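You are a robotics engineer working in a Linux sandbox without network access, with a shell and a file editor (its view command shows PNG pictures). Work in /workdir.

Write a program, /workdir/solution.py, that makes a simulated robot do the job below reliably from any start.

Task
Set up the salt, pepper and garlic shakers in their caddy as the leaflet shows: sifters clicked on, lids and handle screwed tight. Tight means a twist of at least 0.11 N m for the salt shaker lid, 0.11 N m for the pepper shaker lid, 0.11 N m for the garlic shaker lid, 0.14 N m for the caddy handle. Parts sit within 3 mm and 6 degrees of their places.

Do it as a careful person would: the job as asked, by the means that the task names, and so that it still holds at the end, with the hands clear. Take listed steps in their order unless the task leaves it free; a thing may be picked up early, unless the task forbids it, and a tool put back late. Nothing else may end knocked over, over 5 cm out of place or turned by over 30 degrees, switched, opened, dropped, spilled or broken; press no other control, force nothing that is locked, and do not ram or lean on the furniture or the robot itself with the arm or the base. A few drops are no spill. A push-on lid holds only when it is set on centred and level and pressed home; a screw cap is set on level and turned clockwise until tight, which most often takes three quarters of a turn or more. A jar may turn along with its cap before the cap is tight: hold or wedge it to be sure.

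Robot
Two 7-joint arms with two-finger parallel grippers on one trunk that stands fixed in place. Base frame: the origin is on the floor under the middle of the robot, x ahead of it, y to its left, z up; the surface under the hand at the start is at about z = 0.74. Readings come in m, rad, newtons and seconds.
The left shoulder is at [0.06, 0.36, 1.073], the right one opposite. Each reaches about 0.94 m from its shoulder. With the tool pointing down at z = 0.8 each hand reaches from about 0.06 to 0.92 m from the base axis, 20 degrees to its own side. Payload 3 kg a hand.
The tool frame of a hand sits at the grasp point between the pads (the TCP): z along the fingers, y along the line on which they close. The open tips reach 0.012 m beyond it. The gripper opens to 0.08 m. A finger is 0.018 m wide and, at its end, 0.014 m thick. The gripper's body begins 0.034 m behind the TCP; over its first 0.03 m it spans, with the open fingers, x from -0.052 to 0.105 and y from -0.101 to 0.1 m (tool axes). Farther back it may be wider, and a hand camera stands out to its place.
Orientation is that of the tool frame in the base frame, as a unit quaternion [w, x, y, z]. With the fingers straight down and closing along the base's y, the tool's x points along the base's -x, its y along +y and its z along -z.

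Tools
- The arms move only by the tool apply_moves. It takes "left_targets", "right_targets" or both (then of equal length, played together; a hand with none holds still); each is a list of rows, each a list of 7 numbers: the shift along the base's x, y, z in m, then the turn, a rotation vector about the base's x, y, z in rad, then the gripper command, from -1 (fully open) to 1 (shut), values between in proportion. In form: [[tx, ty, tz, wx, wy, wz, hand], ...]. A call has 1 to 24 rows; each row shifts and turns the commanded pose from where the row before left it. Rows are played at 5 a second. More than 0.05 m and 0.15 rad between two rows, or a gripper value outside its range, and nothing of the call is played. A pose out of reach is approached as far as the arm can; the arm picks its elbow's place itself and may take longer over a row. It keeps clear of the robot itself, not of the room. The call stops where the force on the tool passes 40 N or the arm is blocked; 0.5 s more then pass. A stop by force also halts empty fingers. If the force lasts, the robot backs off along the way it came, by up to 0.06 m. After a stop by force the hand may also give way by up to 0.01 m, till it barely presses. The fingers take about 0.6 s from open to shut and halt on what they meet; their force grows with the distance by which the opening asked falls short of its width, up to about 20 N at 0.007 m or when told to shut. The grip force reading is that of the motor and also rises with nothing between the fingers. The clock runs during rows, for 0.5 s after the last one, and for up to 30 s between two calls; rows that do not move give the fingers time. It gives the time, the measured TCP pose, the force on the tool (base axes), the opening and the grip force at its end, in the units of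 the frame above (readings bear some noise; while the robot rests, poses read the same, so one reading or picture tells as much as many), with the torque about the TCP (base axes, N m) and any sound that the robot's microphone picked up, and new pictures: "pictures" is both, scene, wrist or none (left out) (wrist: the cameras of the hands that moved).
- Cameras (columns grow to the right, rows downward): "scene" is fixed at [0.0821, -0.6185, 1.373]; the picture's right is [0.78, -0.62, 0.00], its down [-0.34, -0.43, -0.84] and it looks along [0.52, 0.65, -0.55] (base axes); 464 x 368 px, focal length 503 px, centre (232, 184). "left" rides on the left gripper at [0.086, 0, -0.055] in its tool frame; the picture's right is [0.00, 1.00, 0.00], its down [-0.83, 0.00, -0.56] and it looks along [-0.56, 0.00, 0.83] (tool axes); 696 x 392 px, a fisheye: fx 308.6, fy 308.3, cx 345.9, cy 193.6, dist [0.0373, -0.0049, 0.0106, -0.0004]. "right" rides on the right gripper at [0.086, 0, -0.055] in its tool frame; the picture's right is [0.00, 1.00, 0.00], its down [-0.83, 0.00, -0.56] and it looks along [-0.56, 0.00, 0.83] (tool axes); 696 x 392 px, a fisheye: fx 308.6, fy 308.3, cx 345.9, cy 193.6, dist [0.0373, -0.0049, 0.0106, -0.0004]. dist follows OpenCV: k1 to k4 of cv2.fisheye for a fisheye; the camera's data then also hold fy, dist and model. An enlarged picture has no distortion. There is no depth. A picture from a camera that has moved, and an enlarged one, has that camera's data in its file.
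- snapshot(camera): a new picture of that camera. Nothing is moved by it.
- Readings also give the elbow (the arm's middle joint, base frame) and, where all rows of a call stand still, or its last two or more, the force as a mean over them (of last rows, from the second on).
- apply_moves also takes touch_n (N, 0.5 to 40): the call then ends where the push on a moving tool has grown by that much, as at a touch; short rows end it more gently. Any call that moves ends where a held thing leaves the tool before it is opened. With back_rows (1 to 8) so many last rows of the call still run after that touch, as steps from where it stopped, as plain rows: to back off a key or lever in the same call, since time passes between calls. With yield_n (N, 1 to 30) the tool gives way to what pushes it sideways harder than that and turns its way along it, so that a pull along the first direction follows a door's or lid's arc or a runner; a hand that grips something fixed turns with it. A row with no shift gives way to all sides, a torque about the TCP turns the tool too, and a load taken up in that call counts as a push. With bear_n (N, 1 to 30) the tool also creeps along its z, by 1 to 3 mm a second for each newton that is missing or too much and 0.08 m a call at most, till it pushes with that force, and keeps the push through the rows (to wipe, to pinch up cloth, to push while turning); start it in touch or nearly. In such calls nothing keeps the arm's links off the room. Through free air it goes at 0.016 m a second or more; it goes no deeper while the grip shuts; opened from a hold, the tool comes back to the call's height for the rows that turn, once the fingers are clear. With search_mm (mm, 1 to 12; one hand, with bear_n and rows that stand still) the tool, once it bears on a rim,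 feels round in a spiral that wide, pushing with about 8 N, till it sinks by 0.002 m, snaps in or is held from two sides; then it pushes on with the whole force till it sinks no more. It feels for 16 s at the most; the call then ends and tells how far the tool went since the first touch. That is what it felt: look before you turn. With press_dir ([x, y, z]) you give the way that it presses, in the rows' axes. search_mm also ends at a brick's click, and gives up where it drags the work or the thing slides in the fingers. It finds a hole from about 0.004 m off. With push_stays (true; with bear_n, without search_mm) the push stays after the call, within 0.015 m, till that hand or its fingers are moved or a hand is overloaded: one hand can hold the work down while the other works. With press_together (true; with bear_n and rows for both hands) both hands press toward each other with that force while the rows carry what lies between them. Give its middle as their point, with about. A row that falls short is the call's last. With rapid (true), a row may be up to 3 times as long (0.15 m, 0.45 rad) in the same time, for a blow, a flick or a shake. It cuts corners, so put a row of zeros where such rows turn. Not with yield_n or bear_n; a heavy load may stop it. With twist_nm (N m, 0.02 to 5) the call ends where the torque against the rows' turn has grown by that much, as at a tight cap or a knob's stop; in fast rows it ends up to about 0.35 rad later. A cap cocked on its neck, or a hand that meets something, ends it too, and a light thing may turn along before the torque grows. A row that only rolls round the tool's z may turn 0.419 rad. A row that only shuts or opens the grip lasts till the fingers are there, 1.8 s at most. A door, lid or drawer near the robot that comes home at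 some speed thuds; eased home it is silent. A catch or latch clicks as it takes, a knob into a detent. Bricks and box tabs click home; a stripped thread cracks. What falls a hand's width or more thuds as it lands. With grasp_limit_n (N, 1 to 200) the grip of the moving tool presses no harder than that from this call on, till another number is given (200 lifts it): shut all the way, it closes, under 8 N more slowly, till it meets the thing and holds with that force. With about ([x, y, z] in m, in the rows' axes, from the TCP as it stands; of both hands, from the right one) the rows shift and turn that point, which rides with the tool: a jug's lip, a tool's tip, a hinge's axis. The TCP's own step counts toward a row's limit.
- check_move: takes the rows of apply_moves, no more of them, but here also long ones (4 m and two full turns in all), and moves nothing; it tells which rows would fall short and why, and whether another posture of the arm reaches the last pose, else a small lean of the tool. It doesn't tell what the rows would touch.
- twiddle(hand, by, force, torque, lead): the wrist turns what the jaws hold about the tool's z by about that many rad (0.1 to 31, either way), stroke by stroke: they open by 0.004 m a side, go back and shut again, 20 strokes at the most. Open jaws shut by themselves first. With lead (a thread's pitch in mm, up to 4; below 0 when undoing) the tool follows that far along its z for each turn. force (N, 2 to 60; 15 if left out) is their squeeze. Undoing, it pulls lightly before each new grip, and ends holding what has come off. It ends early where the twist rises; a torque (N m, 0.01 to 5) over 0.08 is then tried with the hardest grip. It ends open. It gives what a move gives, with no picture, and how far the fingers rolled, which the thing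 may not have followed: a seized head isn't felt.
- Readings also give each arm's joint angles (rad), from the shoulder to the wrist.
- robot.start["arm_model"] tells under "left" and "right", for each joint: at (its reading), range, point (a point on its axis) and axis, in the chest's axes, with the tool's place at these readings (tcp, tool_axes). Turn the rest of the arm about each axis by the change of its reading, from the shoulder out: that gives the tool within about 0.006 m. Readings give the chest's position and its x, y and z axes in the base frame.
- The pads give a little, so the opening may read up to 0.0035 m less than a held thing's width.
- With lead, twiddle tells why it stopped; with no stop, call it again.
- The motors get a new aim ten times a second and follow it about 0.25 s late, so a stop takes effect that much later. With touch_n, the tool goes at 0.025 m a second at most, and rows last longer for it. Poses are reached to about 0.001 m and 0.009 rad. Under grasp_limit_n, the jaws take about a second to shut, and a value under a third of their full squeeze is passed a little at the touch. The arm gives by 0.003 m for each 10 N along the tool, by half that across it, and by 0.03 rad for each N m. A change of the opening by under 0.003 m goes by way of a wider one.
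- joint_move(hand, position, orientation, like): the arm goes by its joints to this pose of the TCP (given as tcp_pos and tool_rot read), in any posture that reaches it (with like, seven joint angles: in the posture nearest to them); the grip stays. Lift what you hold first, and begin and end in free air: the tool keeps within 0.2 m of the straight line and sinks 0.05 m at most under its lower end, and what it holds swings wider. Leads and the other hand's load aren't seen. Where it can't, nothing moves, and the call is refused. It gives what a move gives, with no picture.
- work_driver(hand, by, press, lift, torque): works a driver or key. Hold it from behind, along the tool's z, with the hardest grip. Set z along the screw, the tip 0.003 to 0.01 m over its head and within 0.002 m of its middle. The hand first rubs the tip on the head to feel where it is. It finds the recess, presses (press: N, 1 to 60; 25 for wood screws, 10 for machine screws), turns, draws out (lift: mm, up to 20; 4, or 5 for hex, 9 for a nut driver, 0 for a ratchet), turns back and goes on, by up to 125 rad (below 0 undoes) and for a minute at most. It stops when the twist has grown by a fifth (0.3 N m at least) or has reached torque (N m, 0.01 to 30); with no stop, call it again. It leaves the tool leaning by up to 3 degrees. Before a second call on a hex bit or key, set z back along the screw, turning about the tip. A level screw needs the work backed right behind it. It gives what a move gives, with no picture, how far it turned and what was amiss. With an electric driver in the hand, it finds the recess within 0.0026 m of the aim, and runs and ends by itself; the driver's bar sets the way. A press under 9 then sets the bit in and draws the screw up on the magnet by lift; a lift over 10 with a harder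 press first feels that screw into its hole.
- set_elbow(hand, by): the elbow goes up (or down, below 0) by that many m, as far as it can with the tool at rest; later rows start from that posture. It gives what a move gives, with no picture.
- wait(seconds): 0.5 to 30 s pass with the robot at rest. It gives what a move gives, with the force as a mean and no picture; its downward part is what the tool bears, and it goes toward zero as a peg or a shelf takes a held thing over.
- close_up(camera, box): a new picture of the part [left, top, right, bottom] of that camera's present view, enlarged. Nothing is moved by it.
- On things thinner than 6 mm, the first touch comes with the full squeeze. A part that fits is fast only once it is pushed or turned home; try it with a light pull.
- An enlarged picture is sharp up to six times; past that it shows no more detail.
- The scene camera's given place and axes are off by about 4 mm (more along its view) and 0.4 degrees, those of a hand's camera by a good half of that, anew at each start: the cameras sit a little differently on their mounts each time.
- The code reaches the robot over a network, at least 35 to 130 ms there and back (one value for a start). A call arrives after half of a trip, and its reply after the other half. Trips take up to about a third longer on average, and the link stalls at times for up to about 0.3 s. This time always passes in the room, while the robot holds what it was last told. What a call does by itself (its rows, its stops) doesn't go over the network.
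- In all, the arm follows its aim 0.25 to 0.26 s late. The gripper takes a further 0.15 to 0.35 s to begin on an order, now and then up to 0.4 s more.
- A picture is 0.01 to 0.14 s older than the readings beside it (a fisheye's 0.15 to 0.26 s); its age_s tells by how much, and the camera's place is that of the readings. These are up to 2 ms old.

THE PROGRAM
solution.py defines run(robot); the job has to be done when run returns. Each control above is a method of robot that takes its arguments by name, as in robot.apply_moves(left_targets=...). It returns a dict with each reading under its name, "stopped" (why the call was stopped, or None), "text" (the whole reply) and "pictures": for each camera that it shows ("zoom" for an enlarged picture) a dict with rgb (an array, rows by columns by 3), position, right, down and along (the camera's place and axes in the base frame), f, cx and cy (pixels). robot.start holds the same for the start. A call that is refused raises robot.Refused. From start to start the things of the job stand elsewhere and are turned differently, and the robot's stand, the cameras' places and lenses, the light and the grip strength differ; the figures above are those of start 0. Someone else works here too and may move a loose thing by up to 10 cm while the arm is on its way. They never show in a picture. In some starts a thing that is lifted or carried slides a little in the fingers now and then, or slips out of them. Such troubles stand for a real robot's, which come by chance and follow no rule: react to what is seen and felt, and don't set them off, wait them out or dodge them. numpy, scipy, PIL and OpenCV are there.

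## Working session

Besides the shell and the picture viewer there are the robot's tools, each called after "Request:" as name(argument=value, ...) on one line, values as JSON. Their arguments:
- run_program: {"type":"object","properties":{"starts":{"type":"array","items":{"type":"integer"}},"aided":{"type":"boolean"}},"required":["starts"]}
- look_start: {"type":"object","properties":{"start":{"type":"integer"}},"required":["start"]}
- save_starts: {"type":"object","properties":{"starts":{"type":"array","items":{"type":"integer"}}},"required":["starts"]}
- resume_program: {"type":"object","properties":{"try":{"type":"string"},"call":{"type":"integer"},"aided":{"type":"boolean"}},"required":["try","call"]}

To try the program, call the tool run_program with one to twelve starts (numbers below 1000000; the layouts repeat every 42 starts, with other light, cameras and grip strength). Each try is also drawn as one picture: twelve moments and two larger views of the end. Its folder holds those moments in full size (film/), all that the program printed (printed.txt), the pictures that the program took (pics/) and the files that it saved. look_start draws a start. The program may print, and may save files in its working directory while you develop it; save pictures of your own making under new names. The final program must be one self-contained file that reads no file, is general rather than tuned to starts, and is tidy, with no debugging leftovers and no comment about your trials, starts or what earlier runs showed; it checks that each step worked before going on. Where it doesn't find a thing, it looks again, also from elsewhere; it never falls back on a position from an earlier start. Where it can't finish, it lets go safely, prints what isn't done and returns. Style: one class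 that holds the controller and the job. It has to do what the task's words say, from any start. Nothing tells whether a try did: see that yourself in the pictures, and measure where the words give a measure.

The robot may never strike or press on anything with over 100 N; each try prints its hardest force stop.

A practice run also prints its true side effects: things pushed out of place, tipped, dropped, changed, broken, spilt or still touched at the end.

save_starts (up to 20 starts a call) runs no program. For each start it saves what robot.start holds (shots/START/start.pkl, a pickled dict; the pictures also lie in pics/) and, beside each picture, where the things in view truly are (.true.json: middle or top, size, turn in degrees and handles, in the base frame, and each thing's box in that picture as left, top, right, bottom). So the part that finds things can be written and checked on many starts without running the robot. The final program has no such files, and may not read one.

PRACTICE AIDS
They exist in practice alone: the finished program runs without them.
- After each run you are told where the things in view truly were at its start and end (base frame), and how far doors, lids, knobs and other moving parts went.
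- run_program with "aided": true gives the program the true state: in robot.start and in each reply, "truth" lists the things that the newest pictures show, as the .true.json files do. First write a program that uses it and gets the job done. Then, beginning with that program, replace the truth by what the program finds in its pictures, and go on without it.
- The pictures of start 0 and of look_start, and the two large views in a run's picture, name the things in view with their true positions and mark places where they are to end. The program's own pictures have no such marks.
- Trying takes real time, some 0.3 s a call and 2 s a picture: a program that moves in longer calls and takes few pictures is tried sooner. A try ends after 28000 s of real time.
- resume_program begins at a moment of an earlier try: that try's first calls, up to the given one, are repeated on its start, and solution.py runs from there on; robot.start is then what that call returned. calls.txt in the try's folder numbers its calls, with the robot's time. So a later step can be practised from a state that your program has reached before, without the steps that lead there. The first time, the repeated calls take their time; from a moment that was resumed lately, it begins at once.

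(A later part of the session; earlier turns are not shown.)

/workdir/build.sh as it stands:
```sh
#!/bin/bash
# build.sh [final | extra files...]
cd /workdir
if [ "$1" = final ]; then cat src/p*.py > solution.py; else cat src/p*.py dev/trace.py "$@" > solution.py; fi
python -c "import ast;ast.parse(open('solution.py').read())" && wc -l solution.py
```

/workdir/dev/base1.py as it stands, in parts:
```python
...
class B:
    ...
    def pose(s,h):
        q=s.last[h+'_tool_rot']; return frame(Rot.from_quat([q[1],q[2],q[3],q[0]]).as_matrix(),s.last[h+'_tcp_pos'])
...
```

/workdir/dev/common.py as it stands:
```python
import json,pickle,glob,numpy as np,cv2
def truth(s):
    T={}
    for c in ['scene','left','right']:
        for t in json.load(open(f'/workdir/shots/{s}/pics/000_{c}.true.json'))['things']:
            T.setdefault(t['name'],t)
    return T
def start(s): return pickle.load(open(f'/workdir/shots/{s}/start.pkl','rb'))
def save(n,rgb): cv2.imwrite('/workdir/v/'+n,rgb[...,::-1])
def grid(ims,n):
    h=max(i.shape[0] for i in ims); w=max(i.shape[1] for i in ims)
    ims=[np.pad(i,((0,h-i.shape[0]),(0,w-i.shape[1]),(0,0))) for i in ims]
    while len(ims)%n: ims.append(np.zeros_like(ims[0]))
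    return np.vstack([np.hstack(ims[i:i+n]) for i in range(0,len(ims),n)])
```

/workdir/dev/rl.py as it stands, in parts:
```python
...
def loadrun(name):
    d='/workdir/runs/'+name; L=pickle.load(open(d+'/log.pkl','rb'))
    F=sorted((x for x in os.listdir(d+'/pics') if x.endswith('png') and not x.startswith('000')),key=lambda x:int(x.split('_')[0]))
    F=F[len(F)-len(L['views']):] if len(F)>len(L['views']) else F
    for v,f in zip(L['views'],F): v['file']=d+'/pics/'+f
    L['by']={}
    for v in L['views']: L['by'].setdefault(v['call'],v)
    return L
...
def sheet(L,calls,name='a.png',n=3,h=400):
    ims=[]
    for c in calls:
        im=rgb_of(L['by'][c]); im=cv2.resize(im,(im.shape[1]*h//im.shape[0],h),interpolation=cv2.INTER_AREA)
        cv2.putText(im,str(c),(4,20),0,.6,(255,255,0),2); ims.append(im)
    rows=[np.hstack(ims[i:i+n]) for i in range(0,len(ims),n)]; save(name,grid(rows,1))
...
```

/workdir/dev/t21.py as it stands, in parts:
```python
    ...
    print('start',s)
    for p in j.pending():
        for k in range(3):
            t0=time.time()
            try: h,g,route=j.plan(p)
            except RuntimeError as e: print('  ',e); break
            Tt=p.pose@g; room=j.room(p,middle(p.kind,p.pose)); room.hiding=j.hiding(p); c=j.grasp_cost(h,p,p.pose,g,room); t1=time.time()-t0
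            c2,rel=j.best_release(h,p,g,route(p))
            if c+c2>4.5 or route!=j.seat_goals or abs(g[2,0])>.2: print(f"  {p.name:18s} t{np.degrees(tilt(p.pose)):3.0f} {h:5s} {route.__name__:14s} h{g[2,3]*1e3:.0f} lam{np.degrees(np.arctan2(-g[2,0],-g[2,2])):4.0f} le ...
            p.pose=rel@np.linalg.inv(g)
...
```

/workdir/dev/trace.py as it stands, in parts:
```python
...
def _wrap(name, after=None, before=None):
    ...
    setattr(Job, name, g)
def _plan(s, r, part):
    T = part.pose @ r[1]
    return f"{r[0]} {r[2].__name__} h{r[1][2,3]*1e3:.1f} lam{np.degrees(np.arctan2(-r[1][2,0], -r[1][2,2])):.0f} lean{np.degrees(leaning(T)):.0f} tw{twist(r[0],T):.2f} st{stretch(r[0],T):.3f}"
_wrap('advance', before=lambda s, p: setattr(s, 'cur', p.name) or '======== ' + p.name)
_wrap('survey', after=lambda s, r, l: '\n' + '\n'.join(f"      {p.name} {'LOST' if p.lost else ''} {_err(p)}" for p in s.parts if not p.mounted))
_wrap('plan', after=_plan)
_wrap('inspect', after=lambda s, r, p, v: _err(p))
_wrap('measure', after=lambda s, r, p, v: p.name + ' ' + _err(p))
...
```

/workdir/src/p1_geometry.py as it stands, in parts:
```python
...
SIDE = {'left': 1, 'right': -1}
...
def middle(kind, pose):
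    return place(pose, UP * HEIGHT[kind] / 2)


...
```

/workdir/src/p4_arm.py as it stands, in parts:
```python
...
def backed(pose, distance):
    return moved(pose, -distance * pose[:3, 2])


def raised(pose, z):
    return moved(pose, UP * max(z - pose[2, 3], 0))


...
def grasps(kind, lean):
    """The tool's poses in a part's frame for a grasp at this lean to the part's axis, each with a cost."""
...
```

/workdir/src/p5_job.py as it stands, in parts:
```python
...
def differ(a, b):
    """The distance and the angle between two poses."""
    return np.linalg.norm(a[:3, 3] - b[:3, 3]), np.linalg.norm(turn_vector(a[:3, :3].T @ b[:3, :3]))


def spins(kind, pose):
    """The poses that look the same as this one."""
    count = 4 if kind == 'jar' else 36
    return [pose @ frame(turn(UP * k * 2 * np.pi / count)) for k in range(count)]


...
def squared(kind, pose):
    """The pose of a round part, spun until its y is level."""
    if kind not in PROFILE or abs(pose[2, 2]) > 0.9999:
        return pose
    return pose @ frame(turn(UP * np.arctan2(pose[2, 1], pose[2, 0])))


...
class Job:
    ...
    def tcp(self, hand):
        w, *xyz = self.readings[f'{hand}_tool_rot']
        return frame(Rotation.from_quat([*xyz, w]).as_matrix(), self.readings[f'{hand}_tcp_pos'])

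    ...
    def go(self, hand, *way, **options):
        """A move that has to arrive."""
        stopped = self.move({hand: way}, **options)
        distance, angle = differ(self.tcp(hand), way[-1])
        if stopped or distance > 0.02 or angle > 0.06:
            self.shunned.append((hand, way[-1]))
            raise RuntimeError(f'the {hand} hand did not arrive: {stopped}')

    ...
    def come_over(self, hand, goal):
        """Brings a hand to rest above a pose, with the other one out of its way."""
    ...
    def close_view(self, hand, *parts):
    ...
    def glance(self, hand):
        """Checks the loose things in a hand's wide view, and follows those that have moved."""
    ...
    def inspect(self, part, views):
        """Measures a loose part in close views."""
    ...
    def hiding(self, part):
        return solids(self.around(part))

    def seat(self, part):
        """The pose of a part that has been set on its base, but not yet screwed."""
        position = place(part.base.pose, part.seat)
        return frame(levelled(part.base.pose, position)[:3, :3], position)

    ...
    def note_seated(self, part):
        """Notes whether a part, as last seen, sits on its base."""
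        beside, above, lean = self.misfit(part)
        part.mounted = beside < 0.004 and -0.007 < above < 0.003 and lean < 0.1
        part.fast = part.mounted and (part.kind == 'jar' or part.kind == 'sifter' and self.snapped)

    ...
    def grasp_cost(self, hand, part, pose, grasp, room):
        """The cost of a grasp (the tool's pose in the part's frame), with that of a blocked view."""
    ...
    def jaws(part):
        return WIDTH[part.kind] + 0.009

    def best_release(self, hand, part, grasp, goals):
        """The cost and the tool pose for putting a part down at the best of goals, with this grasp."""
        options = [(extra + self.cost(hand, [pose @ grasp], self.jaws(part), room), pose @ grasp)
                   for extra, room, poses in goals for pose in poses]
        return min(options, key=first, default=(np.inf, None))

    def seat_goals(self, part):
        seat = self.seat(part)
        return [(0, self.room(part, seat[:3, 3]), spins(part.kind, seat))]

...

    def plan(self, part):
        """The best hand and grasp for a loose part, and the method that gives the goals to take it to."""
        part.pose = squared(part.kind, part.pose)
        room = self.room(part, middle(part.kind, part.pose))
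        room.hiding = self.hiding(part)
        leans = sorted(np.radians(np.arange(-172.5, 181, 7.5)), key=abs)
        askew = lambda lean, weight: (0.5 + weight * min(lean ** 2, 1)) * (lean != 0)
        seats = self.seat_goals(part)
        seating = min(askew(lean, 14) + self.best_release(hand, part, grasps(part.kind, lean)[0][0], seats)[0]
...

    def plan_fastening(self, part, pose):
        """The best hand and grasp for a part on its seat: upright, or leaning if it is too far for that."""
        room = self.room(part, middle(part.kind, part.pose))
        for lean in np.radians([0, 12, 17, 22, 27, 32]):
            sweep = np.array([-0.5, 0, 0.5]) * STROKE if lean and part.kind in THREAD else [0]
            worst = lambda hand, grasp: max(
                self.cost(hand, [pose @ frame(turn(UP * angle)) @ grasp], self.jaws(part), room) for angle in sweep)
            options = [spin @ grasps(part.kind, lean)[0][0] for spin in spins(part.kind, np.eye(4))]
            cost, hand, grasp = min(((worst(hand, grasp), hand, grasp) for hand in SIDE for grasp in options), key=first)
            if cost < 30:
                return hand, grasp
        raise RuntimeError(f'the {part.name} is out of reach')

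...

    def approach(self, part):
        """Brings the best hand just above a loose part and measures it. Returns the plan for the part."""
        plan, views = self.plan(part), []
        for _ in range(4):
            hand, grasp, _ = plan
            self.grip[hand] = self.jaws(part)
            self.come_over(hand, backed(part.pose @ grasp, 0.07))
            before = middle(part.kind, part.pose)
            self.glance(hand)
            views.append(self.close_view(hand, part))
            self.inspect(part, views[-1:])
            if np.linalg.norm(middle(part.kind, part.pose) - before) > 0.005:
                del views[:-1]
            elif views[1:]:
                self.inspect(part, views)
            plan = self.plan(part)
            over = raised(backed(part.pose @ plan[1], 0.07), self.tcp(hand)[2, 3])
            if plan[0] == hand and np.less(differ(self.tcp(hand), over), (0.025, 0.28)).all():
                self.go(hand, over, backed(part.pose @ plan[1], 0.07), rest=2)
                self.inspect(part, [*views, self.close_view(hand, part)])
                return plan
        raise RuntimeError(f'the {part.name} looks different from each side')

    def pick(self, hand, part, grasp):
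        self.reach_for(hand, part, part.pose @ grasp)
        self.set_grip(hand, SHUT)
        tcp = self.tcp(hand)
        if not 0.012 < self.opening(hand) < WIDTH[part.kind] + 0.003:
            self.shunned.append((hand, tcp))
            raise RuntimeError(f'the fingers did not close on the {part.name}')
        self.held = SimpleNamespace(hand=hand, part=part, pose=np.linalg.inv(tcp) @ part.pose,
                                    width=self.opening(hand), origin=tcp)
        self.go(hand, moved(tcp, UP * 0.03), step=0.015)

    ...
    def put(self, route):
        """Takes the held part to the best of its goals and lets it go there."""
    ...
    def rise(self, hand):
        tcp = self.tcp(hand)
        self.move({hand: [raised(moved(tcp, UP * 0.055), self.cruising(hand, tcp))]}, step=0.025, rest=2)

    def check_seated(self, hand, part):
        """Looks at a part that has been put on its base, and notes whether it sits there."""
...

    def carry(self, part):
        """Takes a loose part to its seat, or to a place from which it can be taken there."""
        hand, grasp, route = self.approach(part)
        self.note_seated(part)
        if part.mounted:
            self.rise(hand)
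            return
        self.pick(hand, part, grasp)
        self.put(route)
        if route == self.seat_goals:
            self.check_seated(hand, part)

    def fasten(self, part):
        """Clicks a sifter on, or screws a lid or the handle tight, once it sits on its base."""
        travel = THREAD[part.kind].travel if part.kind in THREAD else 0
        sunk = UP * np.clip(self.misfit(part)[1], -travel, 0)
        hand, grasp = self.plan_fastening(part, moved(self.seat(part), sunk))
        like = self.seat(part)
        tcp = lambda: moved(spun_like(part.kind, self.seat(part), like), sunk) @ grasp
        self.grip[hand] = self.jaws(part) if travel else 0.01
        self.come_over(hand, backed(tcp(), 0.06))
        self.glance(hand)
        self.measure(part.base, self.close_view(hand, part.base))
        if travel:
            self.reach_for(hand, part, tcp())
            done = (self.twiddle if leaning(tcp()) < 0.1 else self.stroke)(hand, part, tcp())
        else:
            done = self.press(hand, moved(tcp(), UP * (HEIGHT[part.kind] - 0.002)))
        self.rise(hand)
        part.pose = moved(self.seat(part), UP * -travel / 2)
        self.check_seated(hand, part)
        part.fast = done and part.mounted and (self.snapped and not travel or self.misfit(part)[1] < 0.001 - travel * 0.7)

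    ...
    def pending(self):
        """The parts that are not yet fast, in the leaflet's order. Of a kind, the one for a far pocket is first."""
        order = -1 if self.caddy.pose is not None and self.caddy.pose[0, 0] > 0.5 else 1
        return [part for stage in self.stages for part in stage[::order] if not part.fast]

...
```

```bash
cd /workdir && python - <<'E'
import re
f='src/p5_job.py'; s=open(f).read()
a=s.index("    def plan(self, part):"); b=s.index("    def plan_fastening")
s=s[:a]+'''    def plan(self, part, aside=False):
        """The best hand and grasp for a loose part, and the route: the method that gives its goals."""
        part.pose = squared(part.kind, part.pose)
        room = self.room(part, middle(part.kind, part.pose))
        room.hiding = self.hiding(part)
        leans = sorted(np.radians(np.arange(-172.5, 181, 7.5)), key=abs)
        askew = lambda lean, weight: (0.5 + weight * min(lean ** 2, 1)) * (lean != 0)
        routes, seating = [], 0
        if not aside:
            seats = self.seat_goals(part)
            seating = min(askew(lean, 14) + self.best_release(hand, part, grasps(part.kind, lean)[0][0], seats)[0]
                          for lean in leans[:7] for hand in SIDE)
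            routes.append((0, 14, self.seat_goals))
        routes.append((seating + 2.5, 1, self.standing_goals))
        if abs(part.pose[2, 2]) < 0.7:
            routes.append((seating + 7, 1, self.lying_goals))

        @cache
        def picks(hand, lean):
            options = [sorted(((extra + self.grasp_cost(hand, part, part.pose, spin @ grasp, room), spin @ grasp)
                               for spin in spins(part.kind, np.eye(4))), key=first)
                       for grasp, extra in grasps(part.kind, lean)]
            return [option[0] for option in options]

        best = SimpleNamespace(cost=50, hand=None)
        for detour, weight, route in routes:
            goals = route(part) if detour < best.cost else []
            for lean, hand in product(leans if goals else [], SIDE):
                bias = detour + askew(lean, weight)
                for cost, grasp in picks(hand, lean) if bias < best.cost else []:
                    if bias + cost < best.cost:
                        cost += bias + self.best_release(hand, part, grasp, goals)[0]
                        if cost < best.cost:
                            best = SimpleNamespace(cost=cost, hand=hand, grasp=grasp, route=route)
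        return best

    def in_the_way(self, part, cost):
        """The loose part, if there is one, without which this one would cost far less to take to its seat."""
        ends = np.array([middle(part.kind, part.pose), self.seat(part)[:3, 3]])
        gains = [(6, None)]
        for other in self.parts[1:]:
            if other is part or other.mounted or other.lost:
                continue
            if np.linalg.norm(ends - middle(other.kind, other.pose), axis=1).min() < 0.16:
                pose, other.pose = other.pose, None
                gain = cost - self.plan(part).cost
                other.pose = pose
                gains.append((gain - self.plan(other, aside=True).cost if gain > 6 else 0, other))
        return max(gains, key=first)[1]

'''+s[b:]
a=s.index("    def approach(self, part):"); b=s.index("    def pick(self")
s=s[:a]+'''    def approach(self, part, plan, aside):
        """Brings the best hand just above a loose part and measures it. Returns the plan as it is then."""
        views = []
        for _ in range(4):
            hand = plan.hand
            if hand is None:
                raise RuntimeError(f'there is no way to grasp the {part.name}')
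            self.grip[hand] = self.jaws(part)
            self.come_over(hand, backed(part.pose @ plan.grasp, 0.07))
            before = middle(part.kind, part.pose)
            self.glance(hand)
            views.append(self.close_view(hand, part))
            self.inspect(part, views[-1:])
            if np.linalg.norm(middle(part.kind, part.pose) - before) > 0.005:
                del views[:-1]
            elif views[1:]:
                self.inspect(part, views)
            plan = self.plan(part, aside)
            if plan.hand == hand:
                near = backed(part.pose @ plan.grasp, 0.07)
                over = raised(near, self.tcp(hand)[2, 3])
                if np.less(differ(self.tcp(hand), over), (0.025, 0.28)).all():
                    self.go(hand, over, near, rest=2)
                    self.inspect(part, [*views, self.close_view(hand, part)])
                    return plan
        raise RuntimeError(f'the {part.name} looks different from each side')

'''+s[b:]
a=s.index("    def carry(self, part):"); b=s.index("    def fasten(self")
s=s[:a]+'''    def carry(self, part):
        """Takes a loose part to its seat or to a better place to grasp it at, or first clears its way."""
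        plan = self.plan(part)
        obstacle = self.in_the_way(part, plan.cost) if plan.cost > 14 else None
        if obstacle:
            part, plan = obstacle, self.plan(obstacle, aside=True)
        plan = self.approach(part, plan, bool(obstacle))
        self.note_seated(part)
        if part.mounted:
            self.rise(plan.hand)
            return
        self.pick(plan.hand, part, plan.grasp)
        self.put(plan.route)
        if plan.route == self.seat_goals:
            self.check_seated(plan.hand, part)

'''+s[b:]
open(f,'w').write(s)
f='dev/trace.py'; s=open(f).read()
s=s.replace('''def _plan(s, r, part):
    T = part.pose @ r[1]
    return f"{r[0]}''','''def _plan(s, r, part, *a):
    if r.hand is None: return 'NONE'
    c = r.cost; r = (r.hand, r.grasp, r.route); T = part.pose @ r[1]
    return f"{part.name} c{c:.1f} {r[0]}''')
s=s.replace("_wrap('plan', after=_plan)","_wrap('plan', after=_plan)\n_wrap('in_the_way', after=lambda s, r, p, c: f'-> {r and r.name}')")
open(f,'w').write(s)
f='dev/t21.py'; s=open(f).read()
s=s.replace('''    for p in j.pending():
        for k in range(3):
            t0=time.time()
            try: h,g,route=j.plan(p)
            except RuntimeError as e: print('  ',e); break
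''','''    for p0 in j.pending():
        for k in range(4):
            t0=time.time(); p=p0
            pl=j.plan(p); ob=j.in_the_way(p,pl.cost) if pl.cost>14 else None
            if ob: print('   aside',ob.name,'for',p.name,round(pl.cost,1)); p=ob; pl=j.plan(p,True)
            if pl.hand is None: print('  no way',p.name); break
            h,g,route=pl.hand,pl.grasp,pl.route
''').replace("if c+c2>4.5 or route!=j.seat_goals or abs(g[2,0])>.2:","if c+c2>6 or route!=j.seat_goals or abs(g[2,0])>.3:")
open(f,'w').write(s)
E
cd dev && (OMP_NUM_THREADS=1 python t21.py 0 2 10 11 16 19 > /tmp/a.txt 2>&1 & OMP_NUM_THREADS=1 python t21.py 23 25 30 34 35 41 > /tmp/b.txt 2>&1; wait; cat /tmp/a.txt /tmp/b.txt | cut -c1-170 | grep -v "t 9[0-9]")
```

```text
start 0
start 2
  salt shaker        t 88 left  lying_goals    h65 lam -82 lean  5 st0.577 pick 8.6 put 2.3 lean  8 at[ 0.361 -0.12 ] 2.5s
start 10
  pepper sifter      t 19 right seat_goals     h18 lam -15 lean  9 st0.655 pick 14.3 put 2.2 lean 15 at[0.5809 0.0806] 3.6s
start 11
  pepper shaker lid  t  0 right standing_goals h29 lam -38 lean 38 st0.712 pick 27.9 put 1.3 lean 38 at[0.44 0.22] 1.0s
start 16
  pepper sifter      t  0 left  seat_goals     h17 lam -30 lean 30 st0.712 pick 9.2 put 2.8 lean 30 at[0.6476 0.0373] 3.9s
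  salt shaker lid    t  0 right standing_goals h29 lam -45 lean 45 st0.711 pick 5.5 put 1.4 lean 45 at[0.4  0.04] 2.5s
start 19
  salt sifter        t  0 left  seat_goals     h14 lam  -0 lean  0 st0.682 pick 7.3 put 1.9 lean  0 at[0.7127 0.1363] 2.6s
  garlic sifter      t  0 right seat_goals     h16 lam   7 lean  7 st0.712 pick 8.4 put 2.1 lean  8 at[0.5688 0.1391] 4.1s
start 23
start 25
  salt sifter        t  0 right seat_goals     h14 lam  -0 lean  0 st0.705 pick 4.4 put 2.3 lean  0 at[0.6211 0.0971] 1.8s
  caddy handle       t 89 left  standing_goals h109 lam  53 lean 37 st0.526 pick 4.4 put 1.6 lean 52 at[ 0.42   -0.1768] 3.2s
start 30
start 34
  garlic sifter      t  0 right standing_goals h16 lam  -0 lean  0 st0.698 pick 4.5 put 0.9 lean  0 at[0.44 0.02] 7.5s
   fasten garlic sifter left 12.0 -1.96 0.707
  garlic shaker lid  t  0 right seat_goals     h20 lam  23 lean 22 st0.461 pick 1.2 put 3.8 lean 22 at[0.8219 0.0258] 2.0s
   fasten garlic shaker lid left 12.0 -2.14 0.705
start 35
   aside caddy handle for garlic shaker 37.6
  caddy handle       t  0 right standing_goals h108 lam   7 lean  7 st0.684 pick 1.2 put 0.6 lean  8 at[ 0.52 -0.14] 6.3s
  garlic shaker      t  0 left  seat_goals     h65 lam  23 lean 22 st0.522 pick 1.2 put 2.5 lean 22 at[ 0.8327 -0.0197] 0.3s
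   fasten garlic sifter right 17.0 2.08 0.703
  pepper sifter      t  0 right seat_goals     h16 lam   7 lean  8 st0.713 pick 11.9 put 2.3 lean  8 at[ 0.7607 -0.0194] 8.8s
   fasten garlic shaker lid right 22.0 2.06 0.69
start 41
  pepper sifter      t  0 left  seat_goals     h17 lam -23 lean 22 st0.714 pick 8.8 put 2.9 lean 22 at[ 0.7163 -0.0159] 1.3s
```

```bash
cd /workdir && ./build.sh && python -c "import solution" && rm -f log.txt
```

```text
1641 solution.py
```

Request:
run_program(starts=[34,35,11,10], aided=true)

```text
start 34: the program ran to its end; ended at 414 s after 245 calls; force stops 0; side effects: none; picture: runs/013_start34/film.png
truly, at the start (base frame, m): iron caddy middle [0.751, 0.025, 0.762], turned 7.0 degrees; salt shaker middle [0.792, 0.298, 0.795], turned -49.0 degrees; pepper shaker middle [0.641, 0.338, 0.79], turned -19.0 degrees; garlic shaker middle [0.612, 0.106, 0.763], turned -34.0 degrees; salt sifter middle [0.568, -0.01, 0.745], turned -42.0 degrees; salt shaker lid middle [0.543, -0.081, 0.753], turned 70.0 degrees; pepper sifter middle [0.541, 0.086, 0.745], turned 107.0 degrees; pepper shaker lid middle [0.73, -0.296, 0.762], turned -138.0 degrees; garlic sifter middle [0.819, -0.184, 0.754], turned 47.0 degrees; garlic shaker lid middle [0.652, -0.281, 0.762], turned 43.0 degrees; caddy handle middle [0.793, -0.118, 0.81], turned 114.0 degrees; shaker lid board middle [0.734, -0.198, 0.759], turned -93.0 degrees; orange t-shirt middle [0.826, -0.433, 0.772], its own corners (two of the hem, then the upper outer ends) [[0.819, -0.354, 0.741], [0.828, -0.426, 0.741], [0.726, -0.481, 0.741], [0.901, -0.378, 0.741]], the middle of its top edge [0.802, -0.517, 0.745], 20% lying open; shaker jar board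 middle [0.722, 0.243, 0.759], turned -88.0 degrees
truly, at the end (base frame, m): iron caddy middle [0.751, 0.025, 0.762], turned 7.0 degrees; salt shaker middle [0.681, 0.006, 0.797], turned -173.0 degrees; pepper shaker middle [0.752, 0.016, 0.797], turned -173.0 degrees; garlic shaker middle [0.823, 0.024, 0.797], turned 97.0 degrees; salt sifter middle [0.681, 0.006, 0.84], turned -42.0 degrees; salt shaker lid middle [0.543, -0.081, 0.753], turned 70.0 degrees; pepper sifter middle [0.752, 0.016, 0.84], turned -7.0 degrees; pepper shaker lid middle [0.73, -0.296, 0.762], turned -138.0 degrees; garlic shaker lid middle [0.823, 0.024, 0.84], turned 69.0 degrees; caddy handle middle [0.793, -0.118, 0.81], turned 114.0 degrees
Not done: garlic shaker, garlic shaker lid, pepper shaker lid, salt shaker lid, caddy handle. Last setback: there is no way to grasp the garlic shaker.

start 35: the program ran to its end; ended at 524 s after 330 calls; force stops 0; side effects: none; picture: runs/013_start35/film.png
truly, at the start (base frame, m): iron caddy middle [0.762, -0.011, 0.762], turned 0.0 degrees; salt shaker middle [0.757, 0.344, 0.763], turned -93.0 degrees; pepper shaker middle [0.785, 0.131, 0.795], turned -177.0 degrees; garlic shaker middle [0.706, 0.175, 0.795], turned 88.0 degrees; salt sifter middle [0.754, -0.143, 0.753], turned 125.0 degrees; salt shaker lid middle [0.769, -0.286, 0.762], turned -12.0 degrees; pepper sifter middle [0.869, -0.342, 0.754], turned 127.0 degrees; pepper shaker lid middle [0.753, -0.356, 0.76], turned 2.0 degrees; garlic sifter middle [0.6, -0.049, 0.745], turned -142.0 degrees; garlic shaker lid middle [0.866, -0.259, 0.762], turned 145.0 degrees; caddy handle middle [0.821, -0.123, 0.801], turned -140.0 degrees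; shaker jar board middle [0.76, 0.197, 0.759], turned -96.0 degrees; teal towel middle [0.834, 0.403, 0.765], its own corners [[0.958, 0.378, 0.744], [0.861, 0.412, 0.741], [0.708, 0.452, 0.741], [0.858, 0.478, 0.741]], 19% lying open
truly, at the end (base frame, m): iron caddy middle [0.762, -0.011, 0.762], turned 0.0 degrees; salt shaker middle [0.689, -0.021, 0.797], turned 180.0 degrees; pepper shaker middle [0.761, -0.02, 0.797], turned 180.0 degrees; garlic shaker middle [0.833, -0.021, 0.797], turned -90.0 degrees; salt sifter middle [0.689, -0.021, 0.84], turned 50.0 degrees; salt shaker lid middle [0.769, -0.286, 0.762], turned -12.0 degrees; pepper sifter middle [0.761, -0.02, 0.84], turned 132.0 degrees; pepper shaker lid middle [0.753, -0.357, 0.76], turned 2.0 degrees; garlic shaker lid middle [0.833, -0.021, 0.84], turned 162.0 degrees; caddy handle middle [0.521, 0.04, 0.801], turned -140.0 degrees
Not done: garlic shaker, garlic shaker lid, pepper shaker lid, salt shaker lid, caddy handle. Last setback: there is no way to grasp the garlic shaker.

start 11: the program ran to its end; ended at 343 s after 178 calls; force stops 0; side effects: none; picture: runs/013_start11/film.png
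truly, at the start (base frame, m): iron caddy middle [0.582, 0.092, 0.762], turned -156.0 degrees; salt shaker middle [0.827, 0.101, 0.786], turned 141.0 degrees; pepper shaker middle [0.813, 0.241, 0.795], turned 76.0 degrees; garlic shaker middle [0.69, 0.334, 0.795], turned 42.0 degrees; salt sifter middle [0.628, -0.2, 0.754], turned -170.0 degrees; salt shaker lid middle [0.808, -0.019, 0.753], turned 115.0 degrees; pepper sifter middle [0.581, -0.089, 0.753], turned -18.0 degrees; pepper shaker lid middle [0.925, -0.184, 0.753], turned -56.0 degrees; garlic sifter middle [0.564, -0.222, 0.745], turned 17.0 degrees; garlic shaker lid middle [0.646, -0.108, 0.762], turned -92.0 degrees; caddy handle middle [0.716, -0.054, 0.81], turned -127.0 degrees; shaker jar board middle [0.716, 0.289, 0.759], turned -94.0 degrees; shaker lid board middle [0.72, -0.147, 0.759], turned -90.0 degrees; orange t-shirt middle [0.826, -0.383, 0.772], its own corners (two of the hem, then the upper outer ends) [[0.819, -0.304, 0.741], [0.828, -0.376, 0.741], [0.726, -0.432, 0.741], [0.901, -0.328, 0.741]], the middle of its top edge [0.801, -0.467, 0.745], 20% lying open; teal towel middle [0.785, 0.502, 0.765], its own corners [[0.908, 0.478, 0.744], [0.812, 0.512, 0.741], [0.658, 0.552, 0.741], [0.808, 0.578, 0.741]], 19% lying open; seasoning leaflet middle [0.99, 0.075, 0.873], turned -90.0 degrees
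truly, at the end (base frame, m): iron caddy middle [0.582, 0.092, 0.762], turned -156.0 degrees; salt shaker middle [0.644, 0.13, 0.797], turned 114.0 degrees; pepper shaker middle [0.579, 0.101, 0.797], turned -66.0 degrees; garlic shaker middle [0.513, 0.072, 0.797], turned 24.0 degrees; salt shaker lid middle [0.644, 0.13, 0.836], turned -65.0 degrees; pepper sifter middle [0.579, 0.101, 0.84], turned -171.0 degrees; pepper shaker lid middle [0.925, -0.184, 0.753], turned -56.0 degrees; garlic sifter middle [0.513, 0.072, 0.84], turned 14.0 degrees; garlic shaker lid middle [0.646, -0.108, 0.762], turned -92.0 degrees; caddy handle middle [0.716, -0.054, 0.81], turned -127.0 degrees
Not done: pepper shaker lid, garlic shaker lid, caddy handle. Last setback: there is no way to grasp the pepper shaker lid.

start 10: the program ran to its end; ended at 769 s after 294 calls; force stops 0; side effects: none; picture: runs/013_start10/film.png
truly, at the start (base frame, m): iron caddy middle [0.582, 0.072, 0.762], turned 179.0 degrees; salt shaker middle [0.634, 0.197, 0.795], turned 45.0 degrees; pepper shaker middle [0.776, 0.074, 0.786], turned 93.0 degrees; garlic shaker middle [0.518, 0.208, 0.792], turned -142.0 degrees; salt sifter middle [0.648, -0.212, 0.754], turned 101.0 degrees; salt shaker lid middle [0.765, -0.043, 0.753], turned 161.0 degrees; pepper sifter middle [0.762, -0.303, 0.752], turned -91.0 degrees; pepper shaker lid middle [0.468, -0.127, 0.753], turned 149.0 degrees; garlic sifter middle [0.515, -0.236, 0.745], turned 109.0 degrees; garlic shaker lid middle [0.649, -0.069, 0.753], turned -24.0 degrees; caddy handle middle [0.642, -0.372, 0.754], turned -179.0 degrees; shaker jar board middle [0.67, 0.24, 0.759], turned -90.0 degrees;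 shaker lid board middle [0.67, -0.197, 0.759], turned -90.0 degrees; orange t-shirt middle [0.776, -0.433, 0.772], its own corners (two of the hem, then the upper outer ends) [[0.769, -0.354, 0.741], [0.778, -0.426, 0.741], [0.676, -0.481, 0.741], [0.851, -0.378, 0.741]], the middle of its top edge [0.752, -0.517, 0.745], 20% lying open; teal towel middle [0.734, 0.453, 0.765], its own corners [[0.858, 0.428, 0.744], [0.761, 0.462, 0.741], [0.608, 0.502, 0.741], [0.758, 0.528, 0.741]], 19% lying open; seasoning leaflet middle [0.94, 0.025, 0.873], turned -90.0 degrees
truly, at the end (base frame, m): iron caddy middle [0.582, 0.072, 0.762], turned 179.0 degrees; salt shaker middle [0.653, 0.079, 0.797], turned 88.0 degrees; pepper shaker middle [0.583, 0.082, 0.797], turned 89.0 degrees; garlic shaker middle [0.51, 0.082, 0.797], turned 90.0 degrees; salt shaker lid middle [0.653, 0.079, 0.836], turned -23.0 degrees; pepper shaker lid middle [0.583, 0.082, 0.836], turned -33.0 degrees; garlic shaker lid middle [0.51, 0.082, 0.836], turned 106.0 degrees; caddy handle middle [0.581, 0.021, 0.832], turned 3.0 degrees; teal towel middle [0.734, 0.453, 0.765], its own corners [[0.858, 0.428, 0.744], [0.761, 0.462, 0.741], [0.608, 0.502, 0.741], [0.758, 0.528, 0.741]], 19% lying open
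The shakers are in the caddy, the sifters are on, and the lids and the handle are tight.
```

```bash
cd /workdir; grep -n '^!!\|^\*\*\|^end' runs/013_start*/log.txt | cut -c1-200 | head -70; echo; awk '/======== garlic shaker lid/{f=1} f' runs/013_start34/log.txt | cut -c1-220 | head -70
```

```text
runs/013_start10/log.txt:284:end 769.0 cpu 89 wall 1298
runs/013_start11/log.txt:157:!! #177 [326] approach: there is no way to grasp the pepper shaker lid best 0.00
runs/013_start11/log.txt:161:!! #177 [326] approach: there is no way to grasp the pepper shaker lid best 0.00
runs/013_start11/log.txt:165:!! #177 [326] approach: there is no way to grasp the pepper shaker lid best 0.00
runs/013_start11/log.txt:169:!! #177 [326] approach: there is no way to grasp the pepper shaker lid best 0.00
runs/013_start11/log.txt:173:!! #177 [326] approach: there is no way to grasp the pepper shaker lid best 0.00
runs/013_start11/log.txt:177:!! #177 [326] approach: there is no way to grasp the pepper shaker lid best 0.00
runs/013_start11/log.txt:181:!! #177 [326] approach: there is no way to grasp the pepper shaker lid best 0.00
runs/013_start11/log.txt:185:!! #177 [326] approach: there is no way to grasp the pepper shaker lid best 0.00
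runs/013_start11/log.txt:189:!! #177 [326] approach: there is no way to grasp the pepper shaker lid best 0.00
runs/013_start11/log.txt:193:!! #177 [326] approach: there is no way to grasp the pepper shaker lid best 0.00
runs/013_start11/log.txt:197:!! #177 [326] approach: there is no way to grasp the pepper shaker lid best 0.00
runs/013_start11/log.txt:201:!! #177 [326] approach: there is no way to grasp the pepper shaker lid best 0.00
runs/013_start11/log.txt:205:!! #177 [326] approach: there is no way to grasp the pepper shaker lid best 0.00
runs/013_start11/log.txt:209:!! #177 [326] approach: there is no way to grasp the pepper shaker lid best 0.00
runs/013_start11/log.txt:211:end 343.3 cpu 67 wall 625
runs/013_start34/log.txt:41:!! #41 [90] go: the left hand did not arrive: None best 0.00
runs/013_start34/log.txt:180:!! #205 [335] measure: the garlic shaker is not where it was best 0.00
runs/013_start34/log.txt:191:!! #217 [355] measure: the garlic shaker is not where it was best 0.00
runs/013_start34/log.txt:202:!! #229 [376] measure: the garlic shaker is not where it was best 0.00
runs/013_start34/log.txt:213:!! #241 [396] measure: the garlic shaker is not where it was best 0.00
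runs/013_start34/log.txt:219:!! #244 [403] approach: there is no way to grasp the garlic shaker best 0.00
runs/013_start34/log.txt:224:!! #244 [403] approach: there is no way to grasp the garlic shaker best 0.00
runs/013_start34/log.txt:229:!! #244 [403] approach: there is no way to grasp the garlic shaker best 0.00
runs/013_start34/log.txt:234:!! #244 [403] approach: there is no way to grasp the garlic shaker best 0.00
runs/013_start34/log.txt:239:!! #244 [403] approach: there is no way to grasp the garlic shaker best 0.00
runs/013_start34/log.txt:244:!! #244 [403] approach: there is no way to grasp the garlic shaker best 0.00
runs/013_start34/log.txt:249:!! #244 [403] approach: there is no way to grasp the garlic shaker best 0.00
runs/013_start34/log.txt:254:!! #244 [403] approach: there is no way to grasp the garlic shaker best 0.00
runs/013_start34/log.txt:256:end 413.9 cpu 72 wall 719
runs/013_start35/log.txt:28:** #19 moved caddy handle [0.82, -0.123, 0.802] -> [0.819, -0.123, 0.83] tilt 0->0 (last seen #18)
runs/013_start35/log.txt:29:** #20 moved caddy handle [0.819, -0.123, 0.83] -> [0.522, 0.039, 0.96] tilt 0->0 (last seen #19)
runs/013_start35/log.txt:31:** #23 moved caddy handle [0.522, 0.039, 0.96] -> [0.519, 0.042, 0.817] tilt 0->1 (last seen #22)
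runs/013_start35/log.txt:32:** #24 moved caddy handle [0.519, 0.042, 0.817] -> [0.521, 0.04, 0.807] tilt 1->1 (last seen #23)
runs/013_start35/log.txt:65:!! #72 [103] put: the garlic shaker does not go into its place best 0.75
runs/013_start35/log.txt:214:!! #248 [391] put: the salt sifter cannot be made out in the fingers best 0.75
runs/013_start35/log.txt:257:!! #300 [466] measure: the garlic shaker is not where it was best 0.00
runs/013_start35/log.txt:267:!! #313 [488] measure: the garlic shaker is not where it was best 0.00
runs/013_start35/log.txt:277:!! #326 [510] measure: the garlic shaker is not where it was best 0.00
runs/013_start35/log.txt:282:!! #329 [517] approach: there is no way to grasp the garlic shaker best 0.00
runs/013_start35/log.txt:286:!! #329 [517] approach: there is no way to grasp the garlic shaker best 0.00
runs/013_start35/log.txt:290:!! #329 [517] approach: there is no way to grasp the garlic shaker best 0.00
runs/013_start35/log.txt:294:!! #329 [517] approach: there is no way to grasp the garlic shaker best 0.00
runs/013_start35/log.txt:298:!! #329 [517] approach: there is no way to grasp the garlic shaker best 0.00
runs/013_start35/log.txt:302:!! #329 [517] approach: there is no way to grasp the garlic shaker best 0.00
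runs/013_start35/log.txt:306:!! #329 [517] approach: there is no way to grasp the garlic shaker best 0.00
runs/013_start35/log.txt:310:!! #329 [517] approach: there is no way to grasp the garlic shaker best 0.00
runs/013_start35/log.txt:312:end 523.8 cpu 76 wall 968

#174 [291] advance ======== garlic shaker lid
  #174 plan garlic shaker lid c6.7 right seat_goals h20.0 lam23 lean23 tw-0.44 st0.463  1.6s
  #177 inspect at(652.7 -280.7 762.5) t0.0 ERR(0.7 0.3 0.5) tt0 ty43.0 s0.82 
  #177 plan garlic shaker lid c6.4 right seat_goals h20.0 lam23 lean23 tw-0.44 st0.463  1.1s
  #179 inspect at(652.7 -280.8 762.5) t0.0 ERR(0.7 0.2 0.5) tt0 ty43.0 s0.88 
   #180 [302] apply_m right p[0.6504, -0.2819, 0.7764] F[1.4, 0.0, 0.4] M[0.01, -0.02, -0.02] w0.0519 
   #181 [303] apply_m right p[0.6528, -0.2811, 0.7685] F[0.0, 0.1, 0.1] M[0.0, -0.01, -0.01] w0.0519 
  #181 reach_for off(0.1 -0.3 -0.5)  
  #182 set_grip 0.0426  
  #186 measure_held True at(824.5 25.9 908.4) t0.3 ERR(0.5 0.9 -0.6) tt0 ty69.0 tcp-in-part(-0.9 -0.3 20.0) axis[-0.3831  0.0002 -0.9237] s0.70 
  #187 measure garlic shaker at(824.5 24.9 797.4) t0.3 ERR(0.5 -0.1 0.4) tt0 ty98.0 s0.84 
   #189 [312] apply_m right p[0.8239, 0.0244, 0.8702] F[-0.5, -0.2, 0.3] M[0.0, 0.01, -0.02] w0.0426 
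   #190 [314] apply_m right p[0.8241, 0.0238, 0.8622] F[0.0, 0.4, -1.1] M[0.03, 0.0, -0.01] w0.0426 stopped in row 2 (right hand): touch
  #190 lower False off(0.4 -0.3 14.6)  
  #193 measure_held True at(824.8 24.7 909.6) t0.2 ERR(0.8 0.7 -0.4) tt0 ty69.0 tcp-in-part(-0.9 -0.3 20.0) axis[-0.383   0.0002 -0.9237] s0.68 
  #194 measure garlic shaker at(823.7 24.2 797.1) t0.3 ERR(0.7 0.2 0.1) tt0 ty97.0 s0.84 
   #196 [318] apply_m right p[0.8231, 0.0235, 0.8696] F[0.3, 0.1, 0.8] M[0.0, -0.01, -0.01] w0.0426 
   #197 [320] apply_m right p[0.8227, 0.0244, 0.8466] F[-0.2, 0.8, -0.1] M[0.01, -0.02, -0.04] w0.0426 stopped in row 2 (right hand): touch
  #197 lower True off(-0.2 0.9 -0.8)  
  #198 set_grip 0.0644  
  #200 measure garlic shaker at(823.2 24.4 797.0) t0.3 ERR(0.2 0.4 -0.0) tt0 ty97.0 s0.83 
  #200 check_seated at(823.0 24.1 840.9) t0.6 ERR(0.0 0.1 0.9) tt0 ty69.0 misfit(0.2 0.3) True s0.83 
#200 [323] advance ======== garlic shaker lid
  #200 plan_fastening left lean17 tw-1.94 st0.695  
!! #205 [335] measure: the garlic shaker is not where it was best 0.00
#205 [335] advance ======== garlic shaker
  #208 find caddy  at(751.4 24.7 762.0) t0.0 ERR(0.4 -0.3 0.0) tt0 ty7.0; garlic shaker  at(824.6 24.2 797.0) t0.0 ERR(1.6 0.2 0.0) tt0 ty97.0 s0.70 
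  #208 plan garlic shaker c29.3 left seat_goals h73.0 lam30 lean30 tw-0.45 st0.706  
  #208 plan garlic shaker c29.3 left seat_goals h73.0 lam30 lean30 tw-0.45 st0.706  
  #208 in_the_way -> None  
  #211 inspect at(823.0 23.1 797.0) t0.0 ERR(0.0 -0.9 0.0) tt0 ty97.0 s0.73 
  #211 plan garlic shaker c29.2 left seat_goals h73.0 lam30 lean30 tw-0.45 st0.705  
  #213 inspect at(823.1 23.2 797.0) t0.0 ERR(0.1 -0.8 -0.0) tt0 ty97.0 s0.84 
#214 [351] advance ======== garlic shaker lid
  #214 plan_fastening left lean17 tw-1.94 st0.695  
!! #217 [355] measure: the garlic shaker is not where it was best 0.00
#217 [355] advance ======== garlic shaker
  #220 find caddy  at(751.3 24.9 762.0) t0.0 ERR(0.3 -0.1 0.0) tt0 ty7.0; garlic shaker  at(824.7 24.7 797.0) t0.0 ERR(1.7 0.7 -0.0) tt0 ty97.0 s0.68 
  #220 plan garlic shaker c29.8 left seat_goals h73.0 lam30 lean30 tw-0.43 st0.704  
  #220 plan garlic shaker c29.8 left seat_goals h73.0 lam30 lean30 tw-0.43 st0.704  
  #220 in_the_way -> None  
  #223 inspect at(823.0 23.2 797.0) t0.0 ERR(-0.0 -0.8 0.0) tt0 ty97.0 s0.73 
  #223 plan garlic shaker c29.3 left seat_goals h73.0 lam30 lean30 tw-0.45 st0.705  
  #225 inspect at(823.0 23.1 797.0) t0.0 ERR(0.0 -0.9 0.0) tt0 ty97.0 s0.84 
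#226 [371] advance ======== garlic shaker lid
  #226 plan_fastening left lean17 tw-1.94 st0.695  
!! #229 [376] measure: the garlic shaker is not where it was best 0.00
#229 [376] advance ======== garlic shaker
  #232 find caddy  at(751.7 25.3 762.0) t0.0 ERR(0.7 0.3 0.0) tt0 ty7.0; garlic shaker  at(830.9 27.2 790.2) t4.3 ERR(7.9 3.2 -6.8) tt0 ty97.0 s0.69 
  #232 plan garlic shaker c49.7 left seat_goals h73.0 lam30 lean26 tw-0.34 st0.708  
  #232 plan garlic shaker c49.7 left seat_goals h73.0 lam30 lean26 tw-0.34 st0.708  
  #232 in_the_way -> None  
  #235 inspect at(823.2 23.4 797.0) t0.0 ERR(0.2 -0.6 -0.0) tt0 ty97.0 s0.73 
  #235 plan garlic shaker c29.4 left seat_goals h73.0 lam30 lean30 tw-0.45 st0.705  
  #237 inspect at(823.1 23.4 797.0) t0.0 ERR(0.1 -0.6 -0.0) tt0 ty97.0 s0.84 
#238 [391] advance ======== garlic shaker lid
  #238 plan_fastening left lean17 tw-1.94 st0.695  
!! #241 [396] measure: the garlic shaker is not where it was best 0.00
#241 [396] advance ======== garlic shaker
  #244 find caddy  at(751.7 24.9 762.0) t0.0 ERR(0.7 -0.1 0.0) tt0 ty7.0; garlic shaker  at(894.4 -129.3 791.0) t121.9 ERR(71.4 -153.3 -6.0) tt0 ty97.0 s0.69 
  #244 plan NONE  
  #244 plan NONE  
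  #244 in_the_way -> None  
!! #244 [403] approach: there is no way to grasp the garlic shaker best 0.00
#244 [403] advance ======== garlic shaker
  #244 plan NONE  
  #244 plan NONE  
  #244 in_the_way -> None  
!! #244 [403] approach: there is no way to grasp the garlic shaker best 0.00
#244 [403] advance ======== garlic shaker
```

```bash
cd /workdir/dev && cat rl.py; cat > t33.py <<'E'
from rl import *
L=loadrun('013_start34')
sheet(L,[203,204,205,187])
E
python t33.py
```

```text
from common import *
import os,time,sys
np.set_printoptions(precision=4,suppress=True,linewidth=200)
for f in sorted(glob.glob('/workdir/src/p*.py')): exec(compile(open(f).read(),f,'exec'))
def loadrun(name):
    d='/workdir/runs/'+name; L=pickle.load(open(d+'/log.pkl','rb'))
    F=sorted((x for x in os.listdir(d+'/pics') if x.endswith('png') and not x.startswith('000')),key=lambda x:int(x.split('_')[0]))
    F=F[len(F)-len(L['views']):] if len(F)>len(L['views']) else F
    for v,f in zip(L['views'],F): v['file']=d+'/pics/'+f
    L['by']={}
    for v in L['views']: L['by'].setdefault(v['call'],v)
    return L
def rgb_of(v): return cv2.imread(v['file'])[...,::-1].copy()
def view_of(v):
    return make_view(dict(v['pic'],rgb=rgb_of(v)),v['gains'],v['tcp']@v['mount'],[place(v['tcp'],b) for b in gripper_blocks(v['opening'])[:5]])
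def sheet(L,calls,name='a.png',n=3,h=400):
    ims=[]
    for c in calls:
        im=rgb_of(L['by'][c]); im=cv2.resize(im,(im.shape[1]*h//im.shape[0],h),interpolation=cv2.INTER_AREA)
        cv2.putText(im,str(c),(4,20),0,.6,(255,255,0),2); ims.append(im)
    rows=[np.hstack(ims[i:i+n]) for i in range(0,len(ims),n)]; save(name,grid(rows,1))
def show_fit(view,kind,colour,P,reach=1.5e-3,size=450,pad=1.25,others=NOTHING):
    im=np.clip(255*(np.clip(view.rgb,0,255)/255)**.8,0,255).astype('u1')
    u=project(view,place(P,np.vstack(blocks(kind)))); c=(u.min(0)+u.max(0))/2; r=(u.max(0)-u.min(0)).max()/2*pad; k=size/2/r
    im=cv2.warpAffine(im,np.float32([[k,0,size/2-k*c[0]],[0,k,size/2-k*c[1]]]),(size,size),flags=cv2.INTER_CUBIC)
    pts,N,o,cl,px,ins=find_edges(view,others,P,outline(kind,colour,view,P),reach)
    pt=lambda X: tuple(int(x) for x in np.round(((project(view,X)-c)*k+size/2)*16))
    for p,n,d,w in zip(pts,N,o,cl):
        cv2.circle(im,pt(p),20,(255,255,0) if w>.5 else (255,0,255),-1,cv2.LINE_AA,4)
        if w>.5: cv2.line(im,pt(p),pt(p+n*d*3),(0,0,0),1,cv2.LINE_AA,4)
    return imTraceback (most recent call last):
  File "/workdir/dev/t33.py", line 3, in <module>
    sheet(L,[203,204,205,187])
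    ~~~~~^^^^^^^^^^^^^^^^^^^^^
  File "/workdir/dev/rl.py", line 19, in sheet
    im=rgb_of(L['by'][c]); im=cv2.resize(im,(im.shape[1]*h//im.shape[0],h),interpolation=cv2.INTER_AREA)
              ~~~~~~~^^^
KeyError: 203
```

View /workdir/v/a.png

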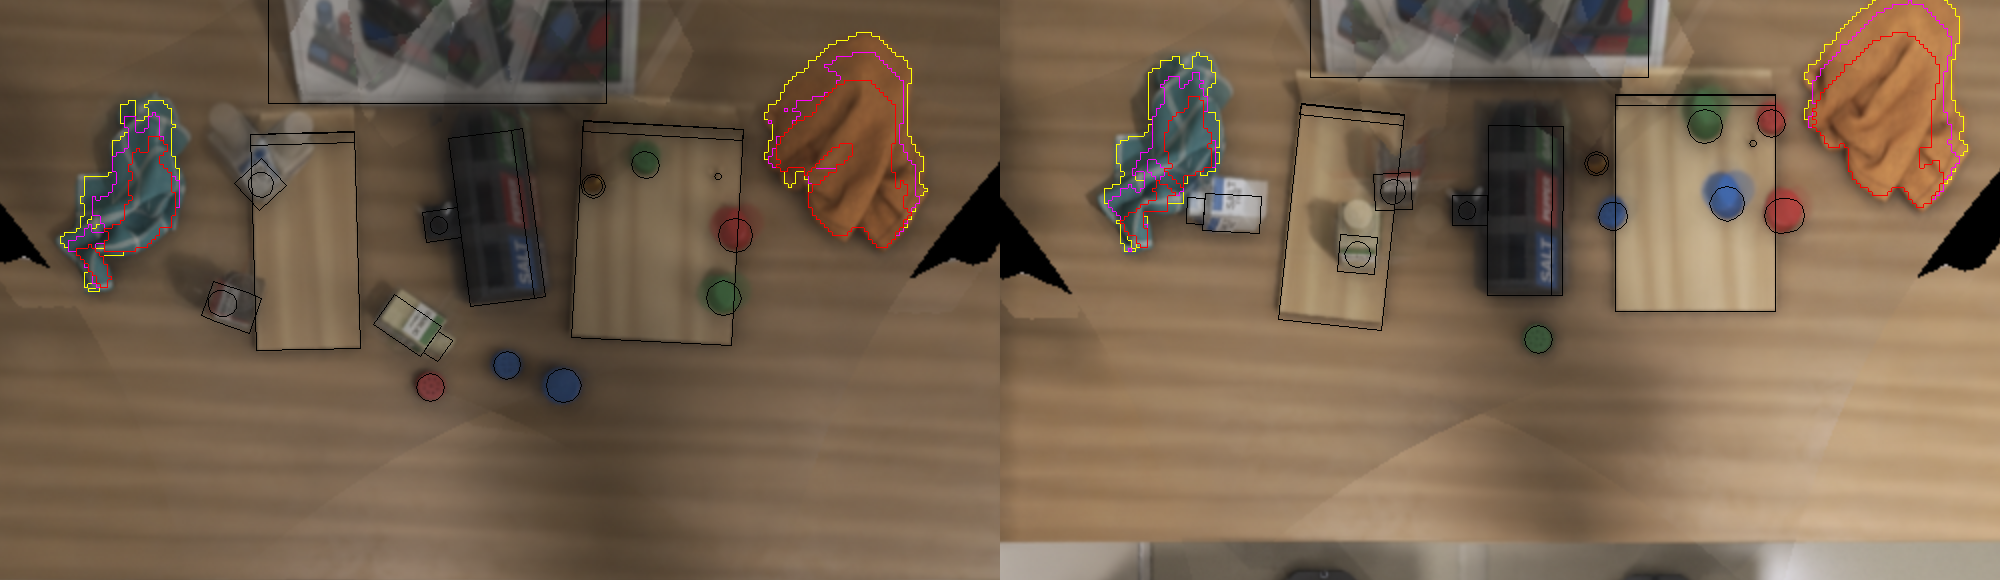

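```bash
cd /workdir/dev && cat > t33.py <<'E'
from rl import *
L=loadrun('013_start34')
print([c for c in L['by'] if 185<c<246])
sheet(L,[204,205,187,244,213,200])
E
python t33.py
```

```text
[186, 187, 192, 193, 194, 200, 204, 205, 208, 210, 211, 213, 216, 217, 220, 222, 223, 225, 228, 229, 232, 234, 235, 237, 240, 241, 244]
```

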